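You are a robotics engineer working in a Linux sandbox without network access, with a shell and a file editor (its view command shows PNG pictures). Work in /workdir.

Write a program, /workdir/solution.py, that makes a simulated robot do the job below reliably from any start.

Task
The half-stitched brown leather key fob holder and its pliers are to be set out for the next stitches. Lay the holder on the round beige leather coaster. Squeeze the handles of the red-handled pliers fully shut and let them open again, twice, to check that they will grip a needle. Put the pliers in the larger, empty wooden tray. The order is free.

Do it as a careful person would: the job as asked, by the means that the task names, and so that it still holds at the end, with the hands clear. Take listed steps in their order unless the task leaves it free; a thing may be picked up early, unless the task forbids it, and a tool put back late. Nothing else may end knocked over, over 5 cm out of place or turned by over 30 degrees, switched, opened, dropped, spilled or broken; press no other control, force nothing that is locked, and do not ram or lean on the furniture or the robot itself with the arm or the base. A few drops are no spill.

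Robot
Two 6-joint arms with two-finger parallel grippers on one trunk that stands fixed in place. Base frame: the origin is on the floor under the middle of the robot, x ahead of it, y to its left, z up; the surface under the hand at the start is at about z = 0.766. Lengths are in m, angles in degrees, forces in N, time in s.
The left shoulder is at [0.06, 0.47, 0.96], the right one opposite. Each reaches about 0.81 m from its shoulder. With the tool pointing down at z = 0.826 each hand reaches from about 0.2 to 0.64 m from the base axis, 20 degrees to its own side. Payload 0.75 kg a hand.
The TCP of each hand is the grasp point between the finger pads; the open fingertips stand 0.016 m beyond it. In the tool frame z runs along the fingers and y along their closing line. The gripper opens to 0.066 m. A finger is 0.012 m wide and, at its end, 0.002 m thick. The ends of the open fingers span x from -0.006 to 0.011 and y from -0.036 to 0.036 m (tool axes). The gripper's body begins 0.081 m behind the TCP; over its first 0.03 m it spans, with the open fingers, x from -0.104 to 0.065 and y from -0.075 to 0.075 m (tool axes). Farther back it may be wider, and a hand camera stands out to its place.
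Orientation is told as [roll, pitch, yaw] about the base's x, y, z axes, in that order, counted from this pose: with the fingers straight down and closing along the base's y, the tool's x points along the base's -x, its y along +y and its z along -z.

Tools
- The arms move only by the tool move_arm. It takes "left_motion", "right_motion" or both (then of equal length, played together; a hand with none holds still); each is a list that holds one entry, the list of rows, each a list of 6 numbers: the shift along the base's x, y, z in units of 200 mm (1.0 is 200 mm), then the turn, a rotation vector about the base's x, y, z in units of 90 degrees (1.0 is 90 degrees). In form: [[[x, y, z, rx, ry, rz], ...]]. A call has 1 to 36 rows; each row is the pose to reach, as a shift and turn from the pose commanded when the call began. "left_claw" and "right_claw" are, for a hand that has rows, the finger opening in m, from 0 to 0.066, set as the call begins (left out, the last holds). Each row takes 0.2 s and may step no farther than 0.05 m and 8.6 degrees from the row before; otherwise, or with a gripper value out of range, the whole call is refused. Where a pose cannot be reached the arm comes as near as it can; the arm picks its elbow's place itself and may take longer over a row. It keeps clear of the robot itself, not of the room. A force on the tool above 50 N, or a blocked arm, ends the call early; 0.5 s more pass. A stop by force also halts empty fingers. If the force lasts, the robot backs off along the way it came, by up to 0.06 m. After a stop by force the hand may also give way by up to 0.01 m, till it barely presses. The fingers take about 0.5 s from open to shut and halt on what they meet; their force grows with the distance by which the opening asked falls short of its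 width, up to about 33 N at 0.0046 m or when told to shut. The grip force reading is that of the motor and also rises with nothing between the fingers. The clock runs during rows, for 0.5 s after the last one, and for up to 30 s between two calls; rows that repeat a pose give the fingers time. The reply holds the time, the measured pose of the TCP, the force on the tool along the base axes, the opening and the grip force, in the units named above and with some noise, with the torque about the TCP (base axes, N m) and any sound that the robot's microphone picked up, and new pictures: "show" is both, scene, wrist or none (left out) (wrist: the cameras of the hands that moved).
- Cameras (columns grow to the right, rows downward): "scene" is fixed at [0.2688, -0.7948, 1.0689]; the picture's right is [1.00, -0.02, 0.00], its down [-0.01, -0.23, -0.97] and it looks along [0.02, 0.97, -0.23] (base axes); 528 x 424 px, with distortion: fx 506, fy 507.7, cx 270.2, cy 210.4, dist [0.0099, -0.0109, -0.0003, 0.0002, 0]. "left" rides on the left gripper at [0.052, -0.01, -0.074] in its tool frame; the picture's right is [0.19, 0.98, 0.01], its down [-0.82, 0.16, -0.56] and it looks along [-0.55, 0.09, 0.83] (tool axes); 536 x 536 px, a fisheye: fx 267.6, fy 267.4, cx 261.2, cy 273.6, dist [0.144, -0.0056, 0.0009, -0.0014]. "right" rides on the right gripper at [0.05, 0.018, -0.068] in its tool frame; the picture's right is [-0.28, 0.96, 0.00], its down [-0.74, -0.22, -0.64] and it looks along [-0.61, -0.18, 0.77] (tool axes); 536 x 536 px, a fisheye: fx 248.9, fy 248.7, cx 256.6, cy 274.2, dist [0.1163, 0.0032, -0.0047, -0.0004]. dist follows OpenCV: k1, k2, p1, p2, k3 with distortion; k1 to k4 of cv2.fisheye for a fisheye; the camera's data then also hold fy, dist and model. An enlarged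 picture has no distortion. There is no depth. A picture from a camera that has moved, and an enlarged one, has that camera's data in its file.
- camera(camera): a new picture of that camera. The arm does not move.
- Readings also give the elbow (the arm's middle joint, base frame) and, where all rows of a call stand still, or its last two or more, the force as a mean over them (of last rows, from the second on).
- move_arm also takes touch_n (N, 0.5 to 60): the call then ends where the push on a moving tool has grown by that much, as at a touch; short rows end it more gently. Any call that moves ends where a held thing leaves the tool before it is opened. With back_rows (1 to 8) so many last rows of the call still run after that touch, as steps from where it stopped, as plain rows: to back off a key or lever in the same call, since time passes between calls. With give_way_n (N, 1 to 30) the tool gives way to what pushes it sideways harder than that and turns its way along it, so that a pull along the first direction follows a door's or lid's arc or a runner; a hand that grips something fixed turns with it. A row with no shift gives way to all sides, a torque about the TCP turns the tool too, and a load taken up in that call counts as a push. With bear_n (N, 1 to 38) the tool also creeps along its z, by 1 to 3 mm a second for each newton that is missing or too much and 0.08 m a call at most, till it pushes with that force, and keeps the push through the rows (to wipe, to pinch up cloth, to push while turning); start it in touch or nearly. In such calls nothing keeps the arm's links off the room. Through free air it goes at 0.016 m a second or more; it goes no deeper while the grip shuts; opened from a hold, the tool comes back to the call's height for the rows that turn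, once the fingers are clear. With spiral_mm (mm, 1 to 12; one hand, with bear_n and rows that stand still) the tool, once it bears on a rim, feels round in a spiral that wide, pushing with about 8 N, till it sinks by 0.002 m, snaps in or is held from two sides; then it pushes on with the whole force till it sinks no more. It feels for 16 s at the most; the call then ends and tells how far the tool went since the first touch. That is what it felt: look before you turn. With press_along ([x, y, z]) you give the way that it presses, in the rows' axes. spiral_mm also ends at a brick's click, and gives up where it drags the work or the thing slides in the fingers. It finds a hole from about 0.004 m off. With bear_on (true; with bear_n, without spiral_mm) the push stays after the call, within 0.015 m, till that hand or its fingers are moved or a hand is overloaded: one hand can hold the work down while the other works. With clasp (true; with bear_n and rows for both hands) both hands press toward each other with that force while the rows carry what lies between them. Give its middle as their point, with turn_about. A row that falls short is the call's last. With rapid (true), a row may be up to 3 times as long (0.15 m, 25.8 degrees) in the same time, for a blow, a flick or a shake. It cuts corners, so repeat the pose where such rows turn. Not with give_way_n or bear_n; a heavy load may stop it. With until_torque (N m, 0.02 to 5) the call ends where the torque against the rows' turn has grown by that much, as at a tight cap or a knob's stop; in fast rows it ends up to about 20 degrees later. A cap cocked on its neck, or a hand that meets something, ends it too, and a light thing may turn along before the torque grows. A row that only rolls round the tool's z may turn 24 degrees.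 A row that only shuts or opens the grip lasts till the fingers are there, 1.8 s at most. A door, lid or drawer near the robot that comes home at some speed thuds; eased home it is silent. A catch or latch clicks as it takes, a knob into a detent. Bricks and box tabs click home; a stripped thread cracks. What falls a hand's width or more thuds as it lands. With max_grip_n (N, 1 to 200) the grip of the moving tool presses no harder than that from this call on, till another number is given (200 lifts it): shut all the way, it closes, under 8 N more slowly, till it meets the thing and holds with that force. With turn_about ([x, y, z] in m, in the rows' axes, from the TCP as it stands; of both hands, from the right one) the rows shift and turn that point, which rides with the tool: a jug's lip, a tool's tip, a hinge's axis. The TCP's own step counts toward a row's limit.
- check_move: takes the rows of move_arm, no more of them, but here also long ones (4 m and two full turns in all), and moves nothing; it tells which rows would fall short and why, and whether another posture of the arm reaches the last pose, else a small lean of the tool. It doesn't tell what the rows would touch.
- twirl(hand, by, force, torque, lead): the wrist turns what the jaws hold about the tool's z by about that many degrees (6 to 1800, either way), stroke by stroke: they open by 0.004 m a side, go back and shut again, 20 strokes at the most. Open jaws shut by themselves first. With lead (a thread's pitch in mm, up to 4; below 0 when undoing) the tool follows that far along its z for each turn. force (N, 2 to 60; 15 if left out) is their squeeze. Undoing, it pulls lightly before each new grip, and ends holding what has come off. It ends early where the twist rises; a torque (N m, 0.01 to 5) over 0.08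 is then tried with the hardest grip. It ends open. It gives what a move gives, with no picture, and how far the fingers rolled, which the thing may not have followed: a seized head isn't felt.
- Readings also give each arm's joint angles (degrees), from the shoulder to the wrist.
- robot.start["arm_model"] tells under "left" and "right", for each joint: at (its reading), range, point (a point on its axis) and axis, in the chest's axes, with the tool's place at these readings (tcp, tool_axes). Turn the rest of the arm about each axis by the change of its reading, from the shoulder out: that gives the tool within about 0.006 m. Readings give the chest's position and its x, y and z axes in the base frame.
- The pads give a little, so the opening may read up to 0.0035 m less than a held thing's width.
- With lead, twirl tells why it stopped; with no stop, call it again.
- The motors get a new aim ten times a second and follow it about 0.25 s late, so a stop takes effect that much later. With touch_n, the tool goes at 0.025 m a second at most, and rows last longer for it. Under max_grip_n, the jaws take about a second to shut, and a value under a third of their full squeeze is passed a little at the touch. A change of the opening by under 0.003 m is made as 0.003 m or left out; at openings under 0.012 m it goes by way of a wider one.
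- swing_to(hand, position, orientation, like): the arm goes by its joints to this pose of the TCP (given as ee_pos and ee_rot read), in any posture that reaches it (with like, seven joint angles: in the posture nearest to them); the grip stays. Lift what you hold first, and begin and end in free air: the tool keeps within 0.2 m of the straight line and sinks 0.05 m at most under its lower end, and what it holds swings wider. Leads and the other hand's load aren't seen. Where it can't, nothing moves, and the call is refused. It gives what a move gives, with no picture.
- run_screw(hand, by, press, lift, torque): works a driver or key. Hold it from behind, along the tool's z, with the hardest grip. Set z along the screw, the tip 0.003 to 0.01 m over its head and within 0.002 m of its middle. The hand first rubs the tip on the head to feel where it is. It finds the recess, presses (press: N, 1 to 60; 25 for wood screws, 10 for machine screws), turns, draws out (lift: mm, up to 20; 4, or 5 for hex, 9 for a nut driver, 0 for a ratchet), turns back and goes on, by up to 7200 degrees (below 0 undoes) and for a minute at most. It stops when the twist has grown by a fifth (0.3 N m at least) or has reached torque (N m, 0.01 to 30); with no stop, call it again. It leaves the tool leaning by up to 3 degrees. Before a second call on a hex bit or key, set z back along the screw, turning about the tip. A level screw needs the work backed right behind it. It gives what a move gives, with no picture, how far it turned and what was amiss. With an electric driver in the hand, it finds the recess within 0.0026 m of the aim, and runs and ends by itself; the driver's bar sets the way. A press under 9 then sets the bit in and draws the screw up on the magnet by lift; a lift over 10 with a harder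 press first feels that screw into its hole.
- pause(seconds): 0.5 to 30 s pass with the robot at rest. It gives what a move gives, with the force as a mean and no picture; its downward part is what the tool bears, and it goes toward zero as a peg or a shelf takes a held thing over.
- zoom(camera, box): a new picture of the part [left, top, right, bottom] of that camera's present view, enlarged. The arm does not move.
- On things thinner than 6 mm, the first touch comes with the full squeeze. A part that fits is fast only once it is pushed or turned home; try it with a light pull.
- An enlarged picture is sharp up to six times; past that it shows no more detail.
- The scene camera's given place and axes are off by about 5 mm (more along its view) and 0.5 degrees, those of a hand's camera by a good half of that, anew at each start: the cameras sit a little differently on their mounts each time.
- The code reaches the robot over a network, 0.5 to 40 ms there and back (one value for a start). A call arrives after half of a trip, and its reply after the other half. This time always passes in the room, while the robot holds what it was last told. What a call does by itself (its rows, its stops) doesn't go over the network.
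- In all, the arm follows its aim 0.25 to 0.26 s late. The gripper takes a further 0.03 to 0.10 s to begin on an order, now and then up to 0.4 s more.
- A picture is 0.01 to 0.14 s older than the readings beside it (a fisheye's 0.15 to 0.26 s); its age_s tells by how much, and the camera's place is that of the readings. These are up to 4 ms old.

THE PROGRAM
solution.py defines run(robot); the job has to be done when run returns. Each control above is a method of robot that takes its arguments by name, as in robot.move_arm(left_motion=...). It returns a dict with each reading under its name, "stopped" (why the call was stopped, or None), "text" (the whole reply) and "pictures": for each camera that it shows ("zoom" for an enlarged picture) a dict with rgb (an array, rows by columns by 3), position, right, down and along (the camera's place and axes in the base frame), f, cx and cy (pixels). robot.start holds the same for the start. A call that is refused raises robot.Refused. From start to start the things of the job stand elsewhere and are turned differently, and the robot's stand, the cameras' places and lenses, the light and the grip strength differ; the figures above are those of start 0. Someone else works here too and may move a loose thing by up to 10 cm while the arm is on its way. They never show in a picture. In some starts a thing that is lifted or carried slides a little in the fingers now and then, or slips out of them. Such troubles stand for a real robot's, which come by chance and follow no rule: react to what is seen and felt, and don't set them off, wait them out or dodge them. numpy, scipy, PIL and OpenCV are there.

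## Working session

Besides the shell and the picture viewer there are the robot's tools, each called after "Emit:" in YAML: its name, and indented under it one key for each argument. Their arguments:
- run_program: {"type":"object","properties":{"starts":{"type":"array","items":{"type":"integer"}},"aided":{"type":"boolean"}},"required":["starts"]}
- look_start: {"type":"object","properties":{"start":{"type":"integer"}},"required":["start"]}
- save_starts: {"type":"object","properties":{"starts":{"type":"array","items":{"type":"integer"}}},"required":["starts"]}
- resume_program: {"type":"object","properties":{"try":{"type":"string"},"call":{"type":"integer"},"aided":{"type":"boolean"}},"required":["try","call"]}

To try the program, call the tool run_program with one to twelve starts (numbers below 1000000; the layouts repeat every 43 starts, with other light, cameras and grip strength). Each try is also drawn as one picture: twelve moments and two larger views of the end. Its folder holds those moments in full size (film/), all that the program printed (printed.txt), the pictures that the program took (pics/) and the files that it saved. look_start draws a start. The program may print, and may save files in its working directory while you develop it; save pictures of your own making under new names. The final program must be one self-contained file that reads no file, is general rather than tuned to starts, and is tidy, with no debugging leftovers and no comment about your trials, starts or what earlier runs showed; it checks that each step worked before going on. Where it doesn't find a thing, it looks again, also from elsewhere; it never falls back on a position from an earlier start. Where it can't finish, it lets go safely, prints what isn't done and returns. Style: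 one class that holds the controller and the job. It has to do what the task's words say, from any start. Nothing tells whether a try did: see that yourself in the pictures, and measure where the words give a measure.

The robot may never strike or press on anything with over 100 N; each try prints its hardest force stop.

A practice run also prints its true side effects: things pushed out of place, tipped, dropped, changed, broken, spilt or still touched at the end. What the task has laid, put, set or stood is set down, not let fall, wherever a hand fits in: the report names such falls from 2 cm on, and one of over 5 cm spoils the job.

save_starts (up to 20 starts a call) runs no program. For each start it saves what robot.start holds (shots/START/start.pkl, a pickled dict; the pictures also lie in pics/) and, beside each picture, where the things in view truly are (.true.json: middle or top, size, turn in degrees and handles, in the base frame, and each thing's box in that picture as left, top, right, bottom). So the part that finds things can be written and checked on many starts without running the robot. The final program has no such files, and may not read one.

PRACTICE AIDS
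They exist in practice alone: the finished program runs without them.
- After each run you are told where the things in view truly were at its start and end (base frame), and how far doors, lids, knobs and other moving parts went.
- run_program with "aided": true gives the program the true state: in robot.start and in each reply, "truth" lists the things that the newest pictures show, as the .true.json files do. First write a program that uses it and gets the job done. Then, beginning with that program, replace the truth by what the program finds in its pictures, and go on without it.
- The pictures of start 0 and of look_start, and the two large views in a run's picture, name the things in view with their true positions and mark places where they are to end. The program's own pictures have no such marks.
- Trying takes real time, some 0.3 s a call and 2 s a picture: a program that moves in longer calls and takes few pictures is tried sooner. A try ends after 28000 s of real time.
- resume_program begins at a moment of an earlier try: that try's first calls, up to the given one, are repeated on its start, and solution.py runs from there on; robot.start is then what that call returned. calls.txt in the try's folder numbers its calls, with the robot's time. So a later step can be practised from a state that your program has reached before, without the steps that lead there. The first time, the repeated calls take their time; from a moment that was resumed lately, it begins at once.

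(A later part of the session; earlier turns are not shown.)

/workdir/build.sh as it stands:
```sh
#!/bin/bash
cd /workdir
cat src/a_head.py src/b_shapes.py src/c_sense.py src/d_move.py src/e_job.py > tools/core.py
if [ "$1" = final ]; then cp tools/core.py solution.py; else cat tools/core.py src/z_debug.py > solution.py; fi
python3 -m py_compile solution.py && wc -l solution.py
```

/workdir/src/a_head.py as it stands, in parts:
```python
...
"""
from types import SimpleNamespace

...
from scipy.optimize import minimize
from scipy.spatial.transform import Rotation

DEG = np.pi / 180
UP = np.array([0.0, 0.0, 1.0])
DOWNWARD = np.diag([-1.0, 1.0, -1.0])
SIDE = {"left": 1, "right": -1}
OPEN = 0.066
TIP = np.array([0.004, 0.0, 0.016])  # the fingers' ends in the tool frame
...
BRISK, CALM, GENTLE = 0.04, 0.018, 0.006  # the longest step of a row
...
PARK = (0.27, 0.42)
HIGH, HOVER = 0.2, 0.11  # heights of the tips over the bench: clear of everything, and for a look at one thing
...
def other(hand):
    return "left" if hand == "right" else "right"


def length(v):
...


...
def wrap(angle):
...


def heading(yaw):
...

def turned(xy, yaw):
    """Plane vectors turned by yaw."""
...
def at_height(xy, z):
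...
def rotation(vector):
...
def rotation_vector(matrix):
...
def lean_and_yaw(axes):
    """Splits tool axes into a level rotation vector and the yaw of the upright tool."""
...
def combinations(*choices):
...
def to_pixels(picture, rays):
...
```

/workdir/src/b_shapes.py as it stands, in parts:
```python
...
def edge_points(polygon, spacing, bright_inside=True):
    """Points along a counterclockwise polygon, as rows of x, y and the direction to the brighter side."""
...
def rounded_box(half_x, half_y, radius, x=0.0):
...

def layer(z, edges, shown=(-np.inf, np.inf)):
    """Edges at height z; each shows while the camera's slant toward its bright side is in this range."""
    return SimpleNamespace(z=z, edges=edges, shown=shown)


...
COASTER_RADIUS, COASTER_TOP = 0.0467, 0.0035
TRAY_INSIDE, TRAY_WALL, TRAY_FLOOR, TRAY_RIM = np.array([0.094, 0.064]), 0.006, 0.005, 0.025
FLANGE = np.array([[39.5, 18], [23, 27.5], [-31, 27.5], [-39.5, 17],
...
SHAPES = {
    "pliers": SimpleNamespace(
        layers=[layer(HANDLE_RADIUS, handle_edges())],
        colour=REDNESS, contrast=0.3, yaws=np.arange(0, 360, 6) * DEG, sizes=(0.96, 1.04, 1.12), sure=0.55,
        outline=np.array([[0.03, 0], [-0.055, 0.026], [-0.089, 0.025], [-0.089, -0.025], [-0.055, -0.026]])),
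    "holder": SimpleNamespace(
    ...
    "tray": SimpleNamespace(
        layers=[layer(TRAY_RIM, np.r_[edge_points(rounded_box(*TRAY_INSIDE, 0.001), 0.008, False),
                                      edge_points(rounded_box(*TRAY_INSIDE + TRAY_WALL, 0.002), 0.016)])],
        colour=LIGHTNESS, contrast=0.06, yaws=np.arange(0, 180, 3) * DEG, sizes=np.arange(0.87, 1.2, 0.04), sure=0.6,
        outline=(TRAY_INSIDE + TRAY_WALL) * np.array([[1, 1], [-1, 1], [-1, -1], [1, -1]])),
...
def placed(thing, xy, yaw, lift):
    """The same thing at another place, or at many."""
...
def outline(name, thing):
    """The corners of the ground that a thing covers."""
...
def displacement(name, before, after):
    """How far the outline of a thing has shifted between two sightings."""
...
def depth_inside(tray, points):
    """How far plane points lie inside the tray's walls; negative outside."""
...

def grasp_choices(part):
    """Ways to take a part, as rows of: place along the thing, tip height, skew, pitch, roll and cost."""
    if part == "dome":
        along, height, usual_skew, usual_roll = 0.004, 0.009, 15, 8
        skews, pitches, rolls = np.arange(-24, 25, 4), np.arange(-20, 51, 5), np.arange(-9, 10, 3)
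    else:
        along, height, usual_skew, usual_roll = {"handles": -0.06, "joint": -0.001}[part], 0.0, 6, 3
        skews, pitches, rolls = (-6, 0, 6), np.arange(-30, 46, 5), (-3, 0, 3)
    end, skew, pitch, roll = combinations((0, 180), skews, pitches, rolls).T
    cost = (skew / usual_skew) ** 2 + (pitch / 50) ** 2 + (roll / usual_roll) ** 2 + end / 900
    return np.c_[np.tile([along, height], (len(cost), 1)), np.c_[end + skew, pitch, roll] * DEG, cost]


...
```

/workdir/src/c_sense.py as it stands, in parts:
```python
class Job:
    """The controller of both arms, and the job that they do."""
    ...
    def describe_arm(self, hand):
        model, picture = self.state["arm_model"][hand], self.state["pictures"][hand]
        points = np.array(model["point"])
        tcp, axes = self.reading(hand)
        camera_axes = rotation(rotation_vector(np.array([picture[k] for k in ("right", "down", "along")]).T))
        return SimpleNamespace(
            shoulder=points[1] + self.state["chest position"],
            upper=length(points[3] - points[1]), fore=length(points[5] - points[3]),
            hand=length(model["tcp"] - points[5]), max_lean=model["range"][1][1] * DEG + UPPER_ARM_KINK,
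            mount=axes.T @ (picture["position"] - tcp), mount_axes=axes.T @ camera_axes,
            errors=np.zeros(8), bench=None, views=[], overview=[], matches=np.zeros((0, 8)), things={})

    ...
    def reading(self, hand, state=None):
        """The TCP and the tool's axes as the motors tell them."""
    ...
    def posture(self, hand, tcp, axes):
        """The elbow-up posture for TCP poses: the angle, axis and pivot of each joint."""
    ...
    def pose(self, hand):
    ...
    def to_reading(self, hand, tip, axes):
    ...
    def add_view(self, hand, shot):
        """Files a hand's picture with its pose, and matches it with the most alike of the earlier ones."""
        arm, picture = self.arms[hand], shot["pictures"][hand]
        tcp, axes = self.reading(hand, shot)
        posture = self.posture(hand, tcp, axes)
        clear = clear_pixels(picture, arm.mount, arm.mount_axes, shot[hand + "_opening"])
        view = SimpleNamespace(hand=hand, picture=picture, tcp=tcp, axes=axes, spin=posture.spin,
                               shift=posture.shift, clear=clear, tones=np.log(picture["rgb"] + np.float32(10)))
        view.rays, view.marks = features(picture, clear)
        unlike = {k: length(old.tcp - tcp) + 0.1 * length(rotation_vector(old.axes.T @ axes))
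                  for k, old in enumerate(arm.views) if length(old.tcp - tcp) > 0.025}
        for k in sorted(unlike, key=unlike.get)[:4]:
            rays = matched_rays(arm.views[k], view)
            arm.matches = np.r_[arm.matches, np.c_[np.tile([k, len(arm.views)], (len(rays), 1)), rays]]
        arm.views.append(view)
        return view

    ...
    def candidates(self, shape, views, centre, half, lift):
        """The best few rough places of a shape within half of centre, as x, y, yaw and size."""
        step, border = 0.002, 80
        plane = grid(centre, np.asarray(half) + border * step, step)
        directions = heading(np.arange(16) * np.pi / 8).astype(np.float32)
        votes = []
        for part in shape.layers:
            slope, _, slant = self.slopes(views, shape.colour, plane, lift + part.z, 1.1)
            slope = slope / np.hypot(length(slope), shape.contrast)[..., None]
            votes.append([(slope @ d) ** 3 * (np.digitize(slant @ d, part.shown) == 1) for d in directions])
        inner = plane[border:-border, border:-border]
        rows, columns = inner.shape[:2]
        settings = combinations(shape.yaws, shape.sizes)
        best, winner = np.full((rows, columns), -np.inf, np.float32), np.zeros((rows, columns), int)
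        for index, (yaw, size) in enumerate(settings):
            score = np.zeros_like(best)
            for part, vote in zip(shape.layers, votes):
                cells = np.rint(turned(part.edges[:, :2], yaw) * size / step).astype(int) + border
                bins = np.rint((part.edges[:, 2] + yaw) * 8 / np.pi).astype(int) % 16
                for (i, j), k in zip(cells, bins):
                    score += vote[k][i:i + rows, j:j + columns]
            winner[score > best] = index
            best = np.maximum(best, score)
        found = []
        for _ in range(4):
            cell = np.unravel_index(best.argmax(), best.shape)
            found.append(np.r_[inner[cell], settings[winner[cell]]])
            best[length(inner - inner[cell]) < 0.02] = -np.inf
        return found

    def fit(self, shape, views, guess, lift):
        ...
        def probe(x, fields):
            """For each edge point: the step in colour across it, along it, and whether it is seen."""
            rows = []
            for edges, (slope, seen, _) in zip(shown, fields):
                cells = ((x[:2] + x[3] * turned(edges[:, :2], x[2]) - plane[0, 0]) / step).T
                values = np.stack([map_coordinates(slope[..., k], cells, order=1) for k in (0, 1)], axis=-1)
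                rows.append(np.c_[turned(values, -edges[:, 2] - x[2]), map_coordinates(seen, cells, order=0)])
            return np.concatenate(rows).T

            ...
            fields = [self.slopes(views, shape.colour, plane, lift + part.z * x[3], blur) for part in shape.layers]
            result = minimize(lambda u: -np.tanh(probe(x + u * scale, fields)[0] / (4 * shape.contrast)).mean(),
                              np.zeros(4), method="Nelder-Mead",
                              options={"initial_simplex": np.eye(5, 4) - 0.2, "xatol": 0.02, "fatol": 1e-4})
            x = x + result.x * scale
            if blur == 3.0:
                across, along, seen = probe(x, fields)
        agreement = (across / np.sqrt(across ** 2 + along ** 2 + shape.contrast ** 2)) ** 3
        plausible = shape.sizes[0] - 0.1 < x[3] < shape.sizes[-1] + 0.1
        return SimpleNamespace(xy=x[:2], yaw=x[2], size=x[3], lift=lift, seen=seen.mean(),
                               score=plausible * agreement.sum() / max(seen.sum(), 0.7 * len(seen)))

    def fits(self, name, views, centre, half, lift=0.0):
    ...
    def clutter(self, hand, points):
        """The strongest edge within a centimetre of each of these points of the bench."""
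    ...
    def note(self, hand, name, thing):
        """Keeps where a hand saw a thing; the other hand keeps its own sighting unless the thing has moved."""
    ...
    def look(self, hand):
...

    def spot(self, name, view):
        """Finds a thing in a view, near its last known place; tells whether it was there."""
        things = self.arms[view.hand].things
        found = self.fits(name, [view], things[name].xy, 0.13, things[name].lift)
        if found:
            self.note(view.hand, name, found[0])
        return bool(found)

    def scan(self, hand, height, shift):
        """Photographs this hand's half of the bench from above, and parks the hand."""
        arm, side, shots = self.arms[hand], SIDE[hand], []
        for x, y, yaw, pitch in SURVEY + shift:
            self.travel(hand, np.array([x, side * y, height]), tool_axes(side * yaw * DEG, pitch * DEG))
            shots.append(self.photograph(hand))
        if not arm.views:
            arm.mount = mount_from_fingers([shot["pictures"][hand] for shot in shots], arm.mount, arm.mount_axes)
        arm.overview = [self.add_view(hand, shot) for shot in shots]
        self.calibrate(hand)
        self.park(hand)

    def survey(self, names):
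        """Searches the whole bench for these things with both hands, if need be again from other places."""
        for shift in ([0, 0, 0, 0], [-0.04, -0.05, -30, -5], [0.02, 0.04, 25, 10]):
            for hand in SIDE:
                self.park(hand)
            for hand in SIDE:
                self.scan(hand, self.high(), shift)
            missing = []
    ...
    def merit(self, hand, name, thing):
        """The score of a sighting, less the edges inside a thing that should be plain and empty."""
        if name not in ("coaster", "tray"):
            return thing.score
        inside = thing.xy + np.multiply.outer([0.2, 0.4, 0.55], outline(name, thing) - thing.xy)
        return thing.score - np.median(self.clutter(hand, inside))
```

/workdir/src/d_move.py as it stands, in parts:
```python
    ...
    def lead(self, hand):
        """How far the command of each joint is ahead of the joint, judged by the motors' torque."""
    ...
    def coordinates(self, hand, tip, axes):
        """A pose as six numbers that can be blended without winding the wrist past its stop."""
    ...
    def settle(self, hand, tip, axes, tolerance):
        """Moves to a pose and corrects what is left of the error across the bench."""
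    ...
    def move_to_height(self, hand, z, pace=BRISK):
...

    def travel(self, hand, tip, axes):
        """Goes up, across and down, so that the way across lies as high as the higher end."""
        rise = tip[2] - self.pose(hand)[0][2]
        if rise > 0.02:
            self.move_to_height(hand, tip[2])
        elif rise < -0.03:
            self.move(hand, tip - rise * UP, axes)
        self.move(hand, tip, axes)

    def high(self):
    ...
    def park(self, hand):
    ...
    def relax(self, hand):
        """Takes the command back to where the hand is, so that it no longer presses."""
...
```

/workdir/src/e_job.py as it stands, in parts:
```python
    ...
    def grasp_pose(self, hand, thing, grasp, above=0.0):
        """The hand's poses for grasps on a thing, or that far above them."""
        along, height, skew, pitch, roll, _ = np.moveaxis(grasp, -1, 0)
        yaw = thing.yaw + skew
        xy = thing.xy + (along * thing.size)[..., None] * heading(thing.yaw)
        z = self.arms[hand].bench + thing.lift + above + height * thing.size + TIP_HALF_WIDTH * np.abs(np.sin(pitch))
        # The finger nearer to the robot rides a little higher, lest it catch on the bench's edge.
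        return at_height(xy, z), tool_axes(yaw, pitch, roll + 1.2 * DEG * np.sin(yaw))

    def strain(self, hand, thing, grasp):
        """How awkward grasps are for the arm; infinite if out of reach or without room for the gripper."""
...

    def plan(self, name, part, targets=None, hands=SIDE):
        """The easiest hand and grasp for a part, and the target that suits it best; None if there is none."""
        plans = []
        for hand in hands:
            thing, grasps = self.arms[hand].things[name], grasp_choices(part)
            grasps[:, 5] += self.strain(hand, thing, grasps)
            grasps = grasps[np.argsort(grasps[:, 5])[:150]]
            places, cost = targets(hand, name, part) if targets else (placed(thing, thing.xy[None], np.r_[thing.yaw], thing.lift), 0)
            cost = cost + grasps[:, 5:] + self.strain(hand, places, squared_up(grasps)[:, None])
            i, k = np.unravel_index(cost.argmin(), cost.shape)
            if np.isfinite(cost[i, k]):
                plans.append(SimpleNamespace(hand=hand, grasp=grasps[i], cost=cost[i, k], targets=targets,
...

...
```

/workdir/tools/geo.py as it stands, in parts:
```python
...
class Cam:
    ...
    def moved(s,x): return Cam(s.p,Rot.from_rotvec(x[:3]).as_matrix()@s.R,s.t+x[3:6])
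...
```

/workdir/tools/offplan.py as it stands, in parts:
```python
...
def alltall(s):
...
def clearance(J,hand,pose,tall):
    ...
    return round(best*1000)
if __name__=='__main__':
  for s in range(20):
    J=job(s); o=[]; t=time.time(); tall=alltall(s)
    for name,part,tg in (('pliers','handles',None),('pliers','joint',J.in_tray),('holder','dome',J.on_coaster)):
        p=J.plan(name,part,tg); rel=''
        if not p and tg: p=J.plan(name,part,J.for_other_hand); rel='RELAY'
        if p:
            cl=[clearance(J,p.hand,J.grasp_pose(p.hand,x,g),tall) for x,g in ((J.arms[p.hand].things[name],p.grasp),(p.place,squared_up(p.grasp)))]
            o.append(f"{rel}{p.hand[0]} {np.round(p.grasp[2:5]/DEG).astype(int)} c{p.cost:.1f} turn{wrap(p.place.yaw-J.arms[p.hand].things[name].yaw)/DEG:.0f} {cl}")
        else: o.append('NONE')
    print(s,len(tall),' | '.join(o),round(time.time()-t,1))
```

View /workdir/view/a.png

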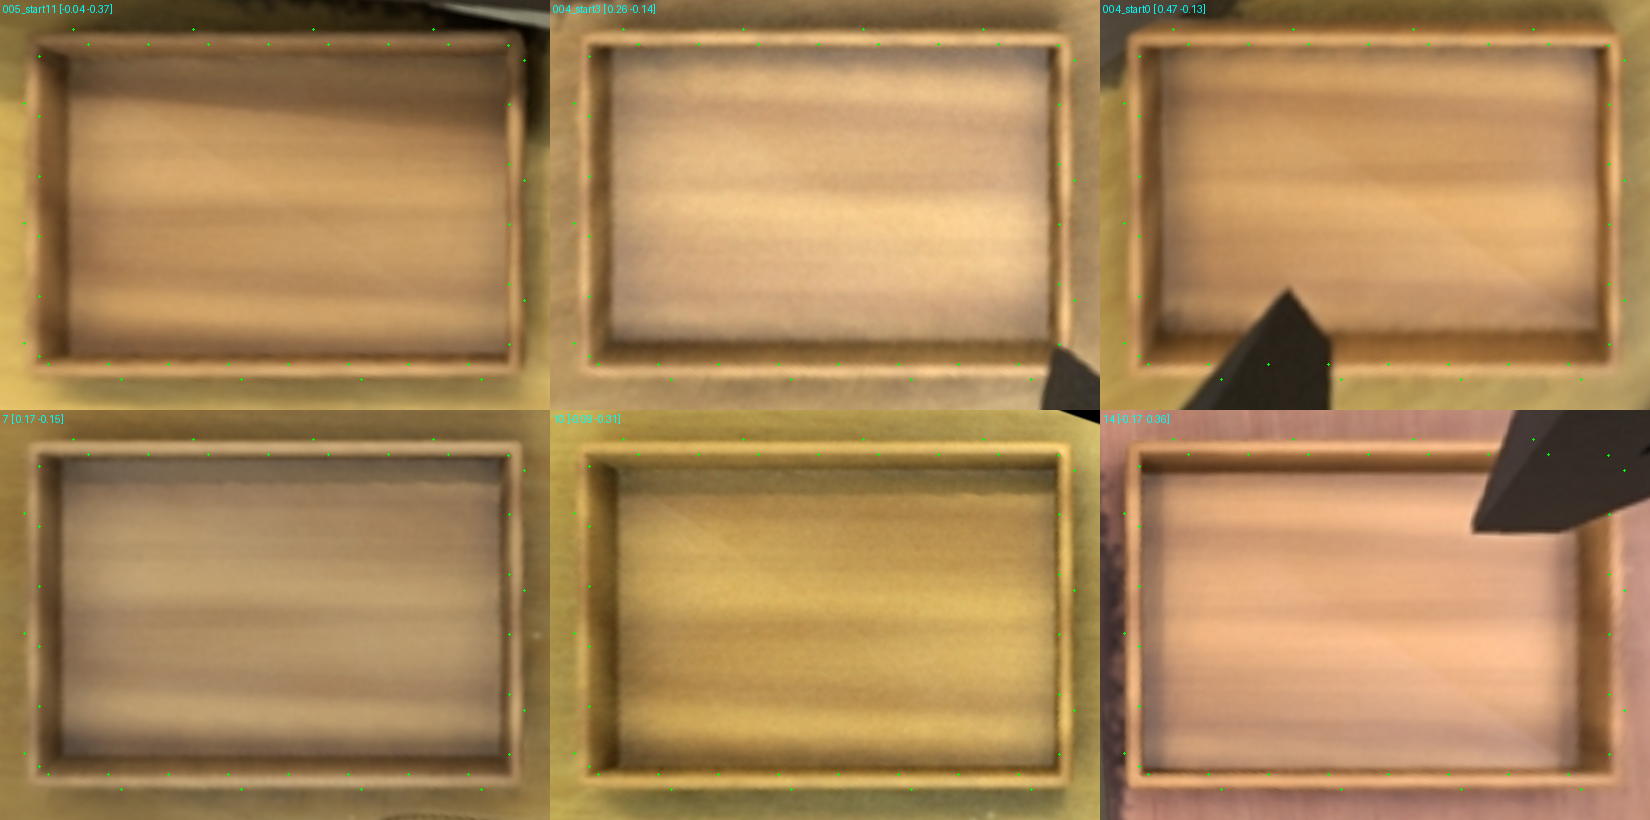

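```bash
cd /workdir && python3 - <<'EOF'
s=open('src/b_shapes.py').read()
s=s.replace('''def layer(z, edges, shown=(-np.inf, np.inf)):
    """Edges at height z; each shows while the camera's slant toward its bright side is in this range."""
    return SimpleNamespace(z=z, edges=edges, shown=shown)
''','''def layer(z, edges, shown=(-np.inf, np.inf), either_way=False):
    """Edges at height z; each shows while the camera's slant toward its bright side is in this range."""
    return SimpleNamespace(z=z, edges=edges, shown=shown, rectify=np.abs if either_way else np.positive)
''')
s=s.replace('''        layers=[layer(TRAY_RIM, np.r_[edge_points(rounded_box(*TRAY_INSIDE, 0.001), 0.008, False),
                                      edge_points(rounded_box(*TRAY_INSIDE + TRAY_WALL, 0.002), 0.016)])],
''','''        layers=[layer(TRAY_RIM, edge_points(rounded_box(*TRAY_INSIDE, 0.001), 0.008, False)),
                layer(TRAY_RIM, edge_points(rounded_box(*TRAY_INSIDE + TRAY_WALL, 0.002), 0.016), either_way=True)],
''').replace("np.array([0.094, 0.064]), 0.006, 0.005, 0.025","np.array([0.094, 0.064]), 0.005, 0.006, 0.025")
s=s[:s.index("def grasp_choices")]+'''def ground(name, thing):
    """Points spread over the ground that a thing covers, and a little beyond."""
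    corners = outline(name, thing)
    middle = corners.mean(axis=-2, keepdims=True)
    return np.concatenate([middle + share * (corners - middle) for share in (0.25, 0.55, 0.85, 1.1)], axis=-2)


def grip_spot(name, along, opening, widths, force=200, max_skew=6, max_roll=3, ledge=0.0):
    """A place to grip a thing. Its grasps are rows of: place along the thing, tip height, skew, pitch, roll, cost."""
    end, skew, pitch, roll = combinations((0, 180), np.arange(-max_skew, max_skew + 1, 3), np.arange(-30, 51, 5),
                                          np.arange(-max_roll, max_roll + 1, 3)).T
    cost = (skew / 6) ** 2 + (pitch / 50) ** 2 + (roll / 3) ** 2 + end / 900
    grasps = np.c_[np.tile([along, 0.0], (len(cost), 1)), np.c_[end + skew, pitch, roll] * DEG, cost]
    return SimpleNamespace(name=name, grasps=grasps, opening=opening, widths=widths, force=force, ledge=ledge)


HANDLES = grip_spot("pliers", -0.06, OPEN, (0.035, 0.042))
JOINT = grip_spot("pliers", -0.001, 0.034, (0.008, 0.018))  # leaves the handles open
FLANGE_EDGES = grip_spot("holder", 0.002, OPEN, (0.05, 0.059), max_skew=3)
# Coming askew, the fingers may land on the flange and get only the tapering dome: enough to turn the holder.
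ASKEW_SIDES = grip_spot("holder", 0.002, OPEN, (0.036, 0.059), force=12, max_skew=33, max_roll=9, ledge=0.011)


def squared_up(grasps):
    """Grasps as they are once the closing fingers have turned the thing into line."""
    grasps = grasps.copy()
    grasps[..., 2] = np.round(grasps[..., 2] / np.pi) * np.pi
    return grasps
'''
open('src/b_shapes.py','w').write(s)

s=open('src/c_sense.py').read()
s=s.replace("votes.append([(slope @ d) ** 3 * (np.digitize(slant @ d, part.shown) == 1) for d in directions])","votes.append([part.rectify(slope @ d) ** 3 * (np.digitize(slant @ d, part.shown) == 1) for d in directions])")
s=s.replace('''            for edges, (slope, seen, _) in zip(shown, fields):''','''            for part, edges, (slope, seen, _) in zip(shape.layers, shown, fields):''')
s=s.replace('''                rows.append(np.c_[turned(values, -edges[:, 2] - x[2]), map_coordinates(seen, cells, order=0)])''','''                values = part.rectify(turned(values, -edges[:, 2] - x[2]))
                rows.append(np.c_[values, map_coordinates(seen, cells, order=0)])''')
s=s.replace('''        plausible = shape.sizes[0] - 0.1 < x[3] < shape.sizes[-1] + 0.1
        return SimpleNamespace(xy=x[:2], yaw=x[2], size=x[3], lift=lift, seen=seen.mean(),
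                               score=plausible * agreement.sum() / max(seen.sum(), 0.7 * len(seen)))
''','''        support = np.mean(agreement * seen) * (shape.sizes[0] - 0.1 < x[3] < shape.sizes[-1] + 0.1)
        return SimpleNamespace(xy=x[:2], yaw=x[2], size=x[3], lift=lift, seen=seen.mean(),
                               score=support / max(seen.mean(), 0.7), partial_score=support / max(seen.mean(), 0.3))
''')
s=s.replace("matches=np.zeros((0, 8)), things={})","matches=np.zeros((0, 8)), things={}, load=None)")
s=s.replace('''        view = SimpleNamespace(hand=hand, picture=picture,''','''        if arm.load:
            pixels = to_pixels(picture, (arm.load.corners - arm.mount) @ arm.mount_axes)
            cv2.fillConvexPoly(clear, cv2.convexHull(pixels.astype(np.int32)), 0)
        view = SimpleNamespace(hand=hand, picture=picture,''')
a=s.index("    def spot("); b=s.index("    def scan(")
s=s[:a]+'''    def spot(self, name, view):
        """Finds a thing in a view: by a part of it if it has stayed in place, else by most of it."""
        shape, known = SHAPES[name], self.arms[view.hand].things[name]
        found = [self.fit(shape, [view], np.r_[known.xy, known.yaw, known.size], known.lift)]
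        if found[0].partial_score < shape.sure + 0.08 or displacement(name, known, found[0]) > 0.01:
            found = self.fits(name, [view], known.xy, 0.14, known.lift)
        if found:
            self.note(view.hand, name, found[0])
        return bool(found)

    def watch(self, hand, *names):
        """Looks for things from where the hand is, then from around there, then all over the bench."""
        arm, (_, axes) = self.arms[hand], self.pose(hand)
        _, yaw = lean_and_yaw(axes)
        for shift in (None, (0.03, 0.0), (-0.06, 0.05), (-0.06, -0.05), (0.1, 0.0)):
            if shift:
                xy = np.maximum(arm.things[names[0]].xy + turned(shift, yaw), [PARK[0], -np.inf])
                self.travel(hand, at_height(xy, arm.bench + 0.15), axes, CALM if arm.load else BRISK)
            view = self.look(hand)
            names = [name for name in names if not self.spot(name, view)]
            if not names:
                return
        if arm.load:
            raise RuntimeError(f"the {names[0]} is out of sight")
        self.survey(names)

'''+s[b:]
s=s.replace('''        inside = thing.xy + np.multiply.outer([0.2, 0.4, 0.55], outline(name, thing) - thing.xy)
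        return thing.score - np.median(self.clutter(hand, inside))
''','''        inside = (ground(name, thing) + thing.xy) / 2
        return thing.score - max(np.median(self.clutter(hand, inside)) - 0.1, 0)
''')
open('src/c_sense.py','w').write(s)

s=open('src/d_move.py').read()
s=s.replace('''    def travel(self, hand, tip, axes):''','''    def travel(self, hand, tip, axes, pace=BRISK):''').replace('''            self.move_to_height(hand, tip[2])
        elif rise < -0.03:
            self.move(hand, tip - rise * UP, axes)
        self.move(hand, tip, axes)
''','''            self.move_to_height(hand, tip[2], pace)
        elif rise < -0.03:
            self.move(hand, tip - rise * UP, axes, pace)
        self.move(hand, tip, axes, pace)
''')
open('src/d_move.py','w').write(s)

s=open('src/e_job.py').read()
s=s[:s.index("    def plan(")]+'''    def plan(self, spot, targets, hands):
        """The easiest hand and grasp for a grip spot, and the target that suits it; None if there is none."""
        plans = []
        for hand in hands:
            grasps = spot.grasps.copy()
            grasps[:, 5] += self.strain(hand, self.arms[hand].things[spot.name], grasps)
            grasps = grasps[np.argsort(grasps[:, 5])[:100]]
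            if np.isfinite(grasps[0, 5]):
                cost, grasp, place = self.best_place(hand, spot.name, grasps, targets)
                plans.append(SimpleNamespace(cost=cost, hand=hand, spot=spot, grasp=grasp, targets=targets, place=place))
        return min((plan for plan in plans if np.isfinite(plan.cost)), key=lambda plan: plan.cost, default=None)

    def best_place(self, hand, name, grasps, targets):
        """The cheapest pair of a grasp and a target, as its cost, grasp and place."""
        places, cost = targets(hand, name)
        cost = cost + grasps[:, 5:] + self.strain(hand, places, squared_up(grasps)[:, None])
        i, k = np.unravel_index(cost.argmin(), cost.shape)
        return cost[i, k], grasps[i], placed(places, places.xy[k], places.yaw[k], places.lift)

    def in_place(self, hand, name):
        """Like the other targets, gives places for a thing and their costs: here just the one it has."""
        thing = self.arms[hand].things[name]
        return placed(thing, thing.xy[None], np.r_[thing.yaw], thing.lift), np.zeros(1)

    def in_tray(self, hand, name):
        thing, tray = (self.arms[hand].things[key] for key in (name, "tray"))
        x, y, yaw = combinations(np.arange(-3, 4) * 0.01, (-0.015, 0, 0.015), np.arange(0, 360, 10) * DEG).T
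        xy = tray.xy + turned(np.c_[x, y] + 0.03 * thing.size * heading(yaw), tray.yaw)
        places = placed(thing, xy, tray.yaw + yaw, TRAY_FLOOR * tray.size)
        room = depth_inside(tray, outline(name, places)).min(axis=-1)
        roomy = room > 0.01
        return placed(thing, xy[roomy], places.yaw[roomy], places.lift), (0.014 / room[roomy]) ** 2

    def on_coaster(self, hand, name):
        thing, coaster = (self.arms[hand].things[key] for key in (name, "coaster"))
        turn = np.arange(-170, 181, 10) * DEG
        places = placed(thing, np.tile(coaster.xy, (len(turn), 1)), thing.yaw + turn, COASTER_TOP * coaster.size)
        return places, (turn / np.pi) ** 2

    def on_the_way(self, hand, name):
        """Places on the bare bench from which one of the hands can bring a thing to its goal."""
        thing, tray, coaster = (self.arms[hand].things[key] for key in (name, "tray", "coaster"))
        x, y, turn = combinations(*[np.arange(-11, 12) * 0.02] * 2, np.arange(-160, 181, 20) * DEG).T
        xy, yaw = thing.xy + np.c_[x, y], thing.yaw + turn
        points = ground(name, placed(thing, xy, yaw, 0.0))
        covered = cKDTree(ground(name, thing)).query(points)[0] < 0.022
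        cost = (5 * (self.clutter(hand, points) * ~covered).max(axis=1) + (turn / np.pi) ** 2
                + 6 * length(points.mean(axis=1) - ground(name, thing).mean(axis=0)))
        barred = ((depth_inside(tray, points) > -0.025) | (length(points - coaster.xy) < 0.06)
                  | (points[..., 0] < min(tray.xy[0], coaster.xy[0]) - 0.035))
        cost[barred.any(axis=1)] = np.inf
        best = np.argsort(cost)[:500]
        places, onward = placed(thing, xy[best], yaw[best], 0.0), []
        spot, goal = self.ways(name)[0]
        grasps = spot.grasps[spot.grasps[:, 5] < 0.9]
        for taker in SIDE:
            goals, goal_cost = goal(taker, name)
            delivery = np.min(goal_cost + self.strain(taker, goals, squared_up(grasps)[:, None]), axis=1)
            onward.append((grasps[:, 5] + delivery)[:, None] + 3 * self.strain(taker, places, grasps[:, None]))
        return places, cost[best] + np.concatenate(onward).min(axis=0)

    def ways(self, name):
        """Where to grip a thing and where to bring it: straight to its goal, or else by way of the bench."""
        if name == "pliers":
            return [(JOINT, self.in_tray), (JOINT, self.on_the_way)]
        return [(FLANGE_EDGES, self.on_coaster), (FLANGE_EDGES, self.on_the_way), (ASKEW_SIDES, self.on_the_way)]

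    def choose(self, ways, hand=None):
        """The plan for the first way that works, by this hand if it can."""
        for spot, targets in ways:
            plan = hand and self.plan(spot, targets, [hand]) or self.plan(spot, targets, SIDE)
            if plan:
                return plan
        raise RuntimeError(f"no hand reaches the {ways[0][0].name}")

    # ------------------------------------------------------------------------------------ handling

    def approach(self, name, ways):
        """Brings open fingers to just above a thing, looking at each height; starts over if it has moved."""
        level, hand = 0, None
        for _ in range(14):
            if level < 2:
                plan = self.choose(ways, hand)
            hand = plan.hand
            tip, axes = self.grasp_pose(hand, self.arms[hand].things[name], plan.grasp, (HOVER, 0.06, 0.03, 0.0)[level])
            offset = self.coordinates(hand, tip, axes) - self.coordinates(hand, *self.pose(hand))
            if length(offset[:2]) + 0.04 * length(offset[3:]) > (np.inf, 0.07, 0.03, 0.012)[level]:
                level = 0
                continue
            if level == 3:
                return plan
            self.park(other(hand))
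            self.travel(hand, tip, axes) if level == 0 else self.move(hand, tip, axes, CALM)
            self.watch(hand, name)
            level += 1
        raise RuntimeError(f"the hand does not come to rest over the {name}")

    def touch_down(self, hand, thing, grasp):
        """Goes down a little beyond a grasp's pose, and tells how far above that pose the hand was halted."""
        self.settle(hand, *self.grasp_pose(hand, thing, grasp, 0.013), 0.0015)
        self.move(hand, *self.grasp_pose(hand, thing, grasp, -0.005), GENTLE)
        self.relax(hand)
        return self.pose(hand)[0][2] - self.grasp_pose(hand, thing, grasp)[0][2]

    def straddle(self, name, ways):
        """Sets the fingertips down on both sides of a thing."""
        plan = self.approach(name, ways)
        thing = self.arms[plan.hand].things[name]
        if plan.spot.opening < OPEN:
            self.grip(plan.hand, plan.spot.opening)
        height = self.touch_down(plan.hand, thing, plan.grasp)
        if height > plan.spot.ledge + 0.005:
            raise RuntimeError(f"the fingers came down on the {name}")
        plan.grasp[1] = np.clip(height, 0, plan.spot.ledge)
        return plan

    def clasp(self, plan):
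        """Shuts the fingers, and checks by their opening that they have the right part between them."""
        spot, size = plan.spot, self.arms[plan.hand].things[plan.spot.name].size
        width = self.grip(plan.hand, 0.0, spot.force)
        if not spot.widths[0] < width / size < spot.widths[1]:
            raise RuntimeError(f"the fingers shut to {width * 1000:.0f} mm at the {spot.name}")

    def rise(self, hand):
        """Draws the fingers up and clear of what they held, and opens them."""
        bench = self.arms[hand].bench
        if bench is not None and self.pose(hand)[0][2] < bench + 0.04:
            self.move_to_height(hand, bench + 0.05, 0.012)
        if bench is not None and self.pose(hand)[0][2] < bench + HOVER - 0.02:
            self.move_to_height(hand, bench + HOVER)
        if self.state[hand + "_opening"] < OPEN - 0.004:
            self.grip(hand, OPEN)

    def take(self, plan):
        """Grips a thing, and keeps where it sits in the hand."""
        arm, name = self.arms[plan.hand], plan.spot.name
        self.clasp(plan)
        arm.load = SimpleNamespace(name=name, grasp=squared_up(plan.grasp), origin=arm.things[name],
                                   opening=plan.spot.opening)
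        tip, axes = self.pose(plan.hand)
        corners = at_height(ground(name, self.below(plan.hand)), tip[2] + np.array([[-0.002], [0.012]]))
        arm.load.corners = (corners.reshape(-1, 3) - tip) @ axes + TIP

    def below(self, hand):
        """The place straight below the thing that a hand holds."""
        arm, (tip, axes) = self.arms[hand], self.pose(hand)
        tray, coaster, load = arm.things["tray"], arm.things["coaster"], arm.load
        yaw = lean_and_yaw(axes)[1] - load.grasp[2]
        lift = (TRAY_FLOOR * tray.size * (depth_inside(tray, tip[:2]) > 0)
                + COASTER_TOP * coaster.size * (length(tip[:2] - coaster.xy) < COASTER_RADIUS))
        return placed(load.origin, tip[:2] - load.grasp[0] * load.origin.size * heading(yaw), yaw, lift)

    def carry_to(self, hand, place, back=0.0):
        """Carries the load low over the bench, but clear of the tray, to above a place or by back behind it."""
        arm, (start, _) = self.arms[hand], self.pose(hand)
        tray, grasp = arm.things["tray"], arm.load.grasp
        crosses_tray = depth_inside(tray, np.linspace(start[:2], place.xy, 20)).max() > -0.1
        tip, axes = self.grasp_pose(hand, place, grasp, 0.02 + crosses_tray * TRAY_RIM * tray.size - place.lift)
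        for _ in range(2):
            if self.pose(hand)[0][2] < tip[2] - 0.005:
                self.move_to_height(hand, tip[2], 0.01)
        self.travel(hand, tip - at_height(back * heading(place.yaw + grasp[2]), 0.0), axes, CALM)
        if not self.holds(hand):
            raise RuntimeError(f"the {arm.load.name} slipped out")

    def holds(self, hand):
        return bool(self.arms[hand].load) and self.state[hand + "_opening"] > 0.004

    def release(self, hand):
        arm = self.arms[hand]
        self.note(hand, arm.load.name, self.below(hand))
        opening, arm.load = arm.load.opening if self.holds(hand) else None, None
        if opening:
            self.grip(hand, opening)
        self.rise(hand)

    def transfer(self, name, base):
        """Takes a thing and sets it down on its base, or on the way there; tells which hand did it."""
        plan = self.straddle(name, self.ways(name))
        hand, place, arm = plan.hand, plan.place, self.arms[plan.hand]
        self.take(plan)
        for _ in range(0 if plan.targets == self.on_the_way else 3):
            self.carry_to(hand, place, 0.045 * (base == "tray"))
            before = arm.things[base]
            self.watch(hand, base)
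            if displacement(base, before, arm.things[base]) < 0.01:
                place.xy = place.xy + arm.things[base].xy - before.xy
                break
            cost, _, place = self.best_place(hand, name, arm.load.grasp[None], plan.targets)
            if not np.isfinite(cost):
                raise RuntimeError(f"the {base} has been moved out of this grasp's reach")
        self.carry_to(hand, place)
        if self.touch_down(hand, place, arm.load.grasp) > 0.012:
            raise RuntimeError(f"the {name} met something on the way down")
        self.release(hand)
        return hand

    def let_go(self):
        """After a trouble: puts back what is still held, and lifts both hands clear."""
        for hand, arm in self.arms.items():
            with suppress(RuntimeError, self.robot.Refused):
                if self.holds(hand):
                    self.carry_to(hand, arm.load.origin)
                    self.touch_down(hand, arm.load.origin, arm.load.grasp)
            with suppress(RuntimeError, self.robot.Refused):
                self.release(hand) if arm.load else self.rise(hand)

    # ------------------------------------------------------------------------------------- the job

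    def test_pliers(self):
        """Squeezes the handles shut and lets them open, till that has been done twice."""
        if self.squeezes < 2:
            plan = self.straddle("pliers", [(HANDLES, self.in_place)])
            while self.squeezes < 2:
                self.clasp(plan)
                self.squeezes += 1
                self.grip(plan.hand, OPEN)
                if not self.spot("pliers", self.look(plan.hand)):
                    raise RuntimeError("the handles are not seen open between the fingers")
            self.rise(plan.hand)
        return True

    def stow_pliers(self):
        hand = self.transfer("pliers", "tray")
        self.watch(hand, "pliers")
        things = self.arms[hand].things
        return depth_inside(things["tray"], outline("pliers", things["pliers"])).min() > -0.003

    def lay_holder(self):
        hand = self.transfer("holder", "coaster")
        self.watch(hand, "holder")
        things = self.arms[hand].things
        return length(things["holder"].xy - things["coaster"].xy) < 0.012

    def attempt(self, step):
        for _ in range(6):
            try:
                if step():
                    return True
            except (RuntimeError, self.robot.Refused) as trouble:
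                print("Trouble:", trouble)
                self.let_go()
        return False

    def run(self):
        self.survey(list(SHAPES))
        for step in (self.test_pliers, self.stow_pliers, self.lay_holder):
            if not self.attempt(step):
                print("Not done:", step.__name__)
        for hand in SIDE:
            self.park(hand)


def run(robot):
    Job(robot).run()
'''
s=s.replace("above + height * thing.size + TIP","above + height + TIP")
open('src/e_job.py','w').write(s)
s=open('src/a_head.py').read()
s=s.replace("from types import","from contextlib import suppress\nfrom types import").replace("from scipy.spatial.transform","from scipy.spatial import cKDTree\nfrom scipy.spatial.transform")
open('src/a_head.py','w').write(s)
EOF
cat > src/z_debug.py <<'EOF'


# ==== development harness ====
import pickle, time, traceback
np.set_printoptions(suppress=True, precision=1, linewidth=220)
def mm(v): return np.round(np.asarray(v) * 1000, 1)
def th(t): return f"xy {mm(t.xy)} yaw {wrap(t.yaw)/DEG:.1f} size {t.size:.3f} lift {mm(t.lift)}" + (f" score {t.score:.2f}/{t.partial_score:.2f} seen {t.seen:.2f}" if hasattr(t, "score") else "")
class Debug(Job):
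    def say(self, *a):
        print(f"[{self.n} t{self.state['time']:.0f}]", *a, file=self.log, flush=True)
    def __init__(self, robot):
        self.log = open("log.txt", "w"); self.n = 0; self.spots = []; self.joints = []; self.last = []; self.path = None
        super().__init__(robot)
    def tell(self, r, tag):
        T = {t["name"]: t for t in r.get("truth") or []}
        o = [f"{k[:6]} {mm(T[k]['centre'])} y{T[k].get('yaw')} t{T[k].get('tilt')}" for k in ("needle-nose pliers", "leather key fob holder") if k in T]
        if T: self.say("  TRUE", tag, *o, "joint", T.get("pliers handle", {}).get("now"))
    def rows_along(self, hand, path):
        self.path = path; return super().rows_along(hand, path)
    def command(self, hand, rows, **o):
        self.n += 1; path, self.path = self.path, None
        before = (self.reading(hand), self.lead(hand))
        try: r = super().command(hand, rows, **o)
        except RuntimeError as e:
            self.say("STOP", e, len(rows), "F", self.state[hand + "_contact_force"], "open", mm(self.state[hand + "_opening"]), "tip", mm(self.pose(hand)[0])); raise
        if path is not None:
            frames = rotation(path[:, 5:] * UP) @ rotation(at_height(path[:, 3:5], 0.0)) @ DOWNWARD
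            self.joints.append(dict(n=self.n, hand=hand, rows=rows, want=self.to_reading(hand, path[:, :3], frames), before=before, after=(self.reading(hand), self.lead(hand)),
                                    load=self.arms[hand].load and self.arms[hand].load.name, z=path[-1, 2] - (self.arms[hand].bench or 0)))
        if self.arms[hand].load: self.tell(r, "held")
        return r
    def move(self, hand, tip, axes, *a, **k):
        super().move(hand, tip, axes, *a, **k)
        p, r = self.pose(hand); b = self.arms[hand].bench or 0
        self.say("  move", hand, mm(tip - b * UP), "err", mm(p - tip), rotation_vector(r @ axes.T) / DEG, "F", self.state[hand + "_contact_force"], "open", mm(self.state[hand + "_opening"]), "str", mm(self.posture(hand, *self.reading(hand)).stretch))
    def grip(self, hand, opening, *a, **k):
        if opening and self.state[hand + "_grip_force"] > 3 and PEEK and self.squeezes >= 2: self.tell(self.robot.camera(camera=hand), "before opening"); self.n += 1
        r = super().grip(hand, opening, *a, **k)
        self.say("grip", hand, mm(opening), "->", mm(r), self.state[hand + "_grip_force"], "tip", mm(self.pose(hand)[0] - (self.arms[hand].bench or 0) * UP))
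        if opening == 0 and PEEK: self.tell(self.robot.camera(camera=hand), "shut"); self.n += 1
        return r
    def calibrate(self, hand):
        super().calibrate(hand); a = self.arms[hand]
        self.say("  cal", hand, len(a.matches), a.errors / DEG, mm(a.bench), "mount", mm(a.mount))
    def fit(self, *a, **k):
        t = super().fit(*a, **k); self.last.append(t); return t
    def keep(self, name, views, ok, L, tag):
        self.say(tag if ok else "MISS", name, views[0].hand, len(views), th(L[0]), [round(float(t.score), 2) for t in L[1:]])
        arm = self.arms[views[0].hand]
        self.spots.append(dict(n=self.n, name=name, ok=ok, thing=L[0], hand=views[0].hand, views=[[id(w) for w in arm.views].index(id(v)) for v in views], errors=arm.errors, bench=arm.bench))
    def spot(self, name, view):
        self.last = []; r = super().spot(name, view)
        if len(self.last) == 1: self.keep(name, [view], r, self.last, "same")
        self.last = []
        return r
    def fits(self, name, views, *a, **k):
        if len(self.last) == 1: self.say("  not confirmed", name, th(self.last[0]))
        self.last = []; r = super().fits(name, views, *a, **k)
        self.keep(name, views, bool(r), sorted(self.last, key=lambda t: -t.score), "see"); self.last = []
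        return r
    def choose(self, *a, **k):
        p = super().choose(*a, **k)
        self.say("plan", p.spot.name, p.hand, p.grasp[2:5] / DEG, round(p.cost, 2), p.targets.__name__, th(p.place)); return p
    def touch_down(self, hand, *a, **k):
        r = super().touch_down(hand, *a, **k); self.say("touch", mm(r)); return r
    def dump(self):
        for a in self.arms.values():
            a.matches = a.matches.astype(np.float32)
            for v in a.views: v.tones = v.marks = v.rays = None; v.clear = v.clear > 0.5
        pickle.dump((self.arms, self.spots), open("job.pkl", "wb")); pickle.dump(self.joints, open("joints.pkl", "wb"))
def run(robot):
    global PEEK
    PEEK = "truth" in robot.start
    job = Debug(robot); t = time.process_time()
    try: job.run()
    except Exception: print(traceback.format_exc()[-700:])
    print("calls", job.n, "cpu", round(time.process_time() - t)); job.dump()
EOF
./build.sh
python3 - <<'EOF'
s=open('/workdir/tools/offplan.py').read()
s=s[:s.index("if __name__")]+'''if __name__=='__main__':
  for s in range(20):
    J=job(s); o=[]; t=time.time(); tall=alltall(s)
    for name,ways in (('pliers',[(HANDLES,J.in_place)]),('pliers',J.ways('pliers')),('holder',J.ways('holder'))):
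      for k in range(3):
        try: p=J.choose(ways)
        except RuntimeError: o.append('NONE'); break
        th=J.arms[p.hand].things[name]
        cl=min(clearance(J,p.hand,J.grasp_pose(p.hand,x,g),tall) for x,g in ((th,p.grasp),(p.place,squared_up(p.grasp))))
        o.append(f"{name[0]}:{p.hand[0]} {np.round(p.grasp[2:5]/DEG).astype(int).tolist()} c{p.cost:.1f} turn{wrap(p.place.yaw-th.yaw)/DEG:.0f} cl{cl}")
        if p.targets!=J.on_the_way: break
        o[-1]+=f' RELAY {length(p.place.xy-th.xy):.2f}'
        for a in J.arms.values(): a.things[name]=p.place
    print(s,' | '.join(o),round(time.time()-t,1))
'''
open('/workdir/tools/offplan.py','w').write(s)
EOF
OMP_NUM_THREADS=1 python3 tools/offplan.py
```

```text
1107 solution.py
0 p:r [0, 0, 0] c0.0 turn0 cl298 | p:r [0, 10, 0] c0.2 turn-26 cl271 | h:l [-15, 40, -3] c9.0 turn-40 cl165 RELAY 0.04 | h:l [0, 20, 0] c0.2 turn0 cl100 1.0
1 p:l [180, 0, 0] c0.2 turn0 cl361 | p:l [180, 30, 0] c0.8 turn2 cl332 | h:l [-18, 45, -3] c12.5 turn-40 cl272 RELAY 0.07 | h:l [0, 25, 0] c0.3 turn0 cl124 0.8
2 p:l [0, 0, 0] c0.0 turn0 cl240 | p:l [0, 0, 0] c1.1 turn-80 cl225 RELAY 0.06 | p:r [180, 15, 0] c0.6 turn-113 cl255 | h:l [-21, 45, -6] c18.3 turn-40 cl147 RELAY 0.07 | h:l [0, 15, 0] c0.1 turn-10 cl141 1.6
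3 p:r [0, 0, 0] c0.0 turn0 cl226 | p:r [0, 10, 0] c0.3 turn51 cl130 | h:r [0, 45, 0] c1.1 turn20 cl123 0.1
4 p:l [180, 5, 0] c0.3 turn0 cl1000 | p:r [0, 0, 0] c0.4 turn-168 cl1000 | h:r [0, 35, 0] c0.7 turn30 cl1000 0.2
5 p:l [0, 0, 0] c0.0 turn0 cl371 | p:l [0, 40, 0] c3.4 turn-23 cl193 | h:l [-9, 45, -3] c5.8 turn-40 cl321 RELAY 0.04 | h:l [0, 20, 0] c0.2 turn0 cl368 0.9
6 p:l [180, 10, 0] c0.3 turn0 cl293 | p:r [0, -5, 0] c0.3 turn-164 cl307 | h:r [0, 45, 0] c2.1 turn-20 cl219 RELAY 0.09 | h:l [0, 25, 0] c0.3 turn-10 cl96 1.0
7 p:l [0, 0, -3] c1.0 turn0 cl263 | p:r [180, -5, 3] c1.4 turn16 cl245 | h:r [0, 30, 0] c0.5 turn50 cl137 0.2
8 p:l [0, 10, 0] c0.1 turn0 cl1000 | p:r [0, 0, 0] c0.3 turn29 cl1000 | h:l [-18, 45, -3] c12.5 turn-60 cl1000 RELAY 0.04 | h:l [0, 25, 0] c0.3 turn0 cl1000 0.9
9 p:l [180, 0, 0] c0.2 turn0 cl122 | p:r [180, 25, 0] c0.9 turn92 cl157 | h:r [0, 25, 0] c0.4 turn50 cl213 0.2
10 p:r [180, 0, 0] c0.2 turn0 cl220 | p:r [180, -5, 0] c0.6 turn10 cl138 | h:r [0, 35, 0] c0.6 turn0 cl181 0.1
11 p:r [180, 10, 0] c0.3 turn0 cl70 | p:r [180, 0, 0] c0.5 turn59 cl101 | h:r [0, 10, 0] c0.1 turn20 cl105 0.1
12 p:l [0, 15, 0] c0.1 turn0 cl373 | p:r [0, -5, 0] c0.2 turn114 cl204 | h:r [0, 30, 0] c0.4 turn10 cl212 0.2
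13 p:r [180, 0, 0] c0.2 turn0 cl221 | p:r [180, 0, 0] c0.4 turn3 cl96 | h:r [0, 35, 0] c0.7 turn10 cl165 0.1
14 p:l [0, 0, 0] c0.0 turn0 cl269 | p:r [180, 5, 0] c0.4 turn-120 cl94 | h:l [-15, 40, -9] c17.4 turn-40 cl132 RELAY 0.06 | h:l [0, 15, 0] c0.1 turn-10 cl140 1.0
15 p:l [0, -5, 0] c0.2 turn0 cl180 | p:l [0, -5, 0] c1.5 turn0 cl118 RELAY 0.10 | p:r [0, 25, 0] c0.6 turn-66 cl278 | h:l [-18, 45, -6] c15.2 turn-60 cl174 RELAY 0.04 | h:l [0, 25, 0] c0.3 turn0 cl192 2.5
16 p:r [0, 0, 0] c0.0 turn0 cl268 | p:r [0, 0, 0] c0.2 turn-15 cl248 | h:r [0, 45, 0] c1.9 turn-20 cl214 RELAY 0.08 | h:l [0, 5, 0] c0.1 turn-10 cl60 0.9
17 p:r [180, 0, 0] c0.2 turn0 cl166 | p:r [180, 0, 0] c0.5 turn-26 cl222 | h:r [0, 20, 0] c0.3 turn20 cl125 0.1
18 p:r [180, 0, 0] c0.2 turn0 cl1000 | p:r [180, 0, 0] c0.5 turn92 cl1000 | h:r [0, 25, 0] c0.4 turn30 cl1000 0.1
19 p:l [0, 0, 0] c0.0 turn0 cl212 | p:l [0, 0, 0] c0.9 turn-80 cl187 RELAY 0.08 | p:r [180, 15, 0] c0.5 turn5 cl241 | h:l [-24, 45, -6] c22.0 turn-40 cl149 RELAY 0.07 | h:l [0, 15, 0] c0.1 turn-10 cl148 1.8
```

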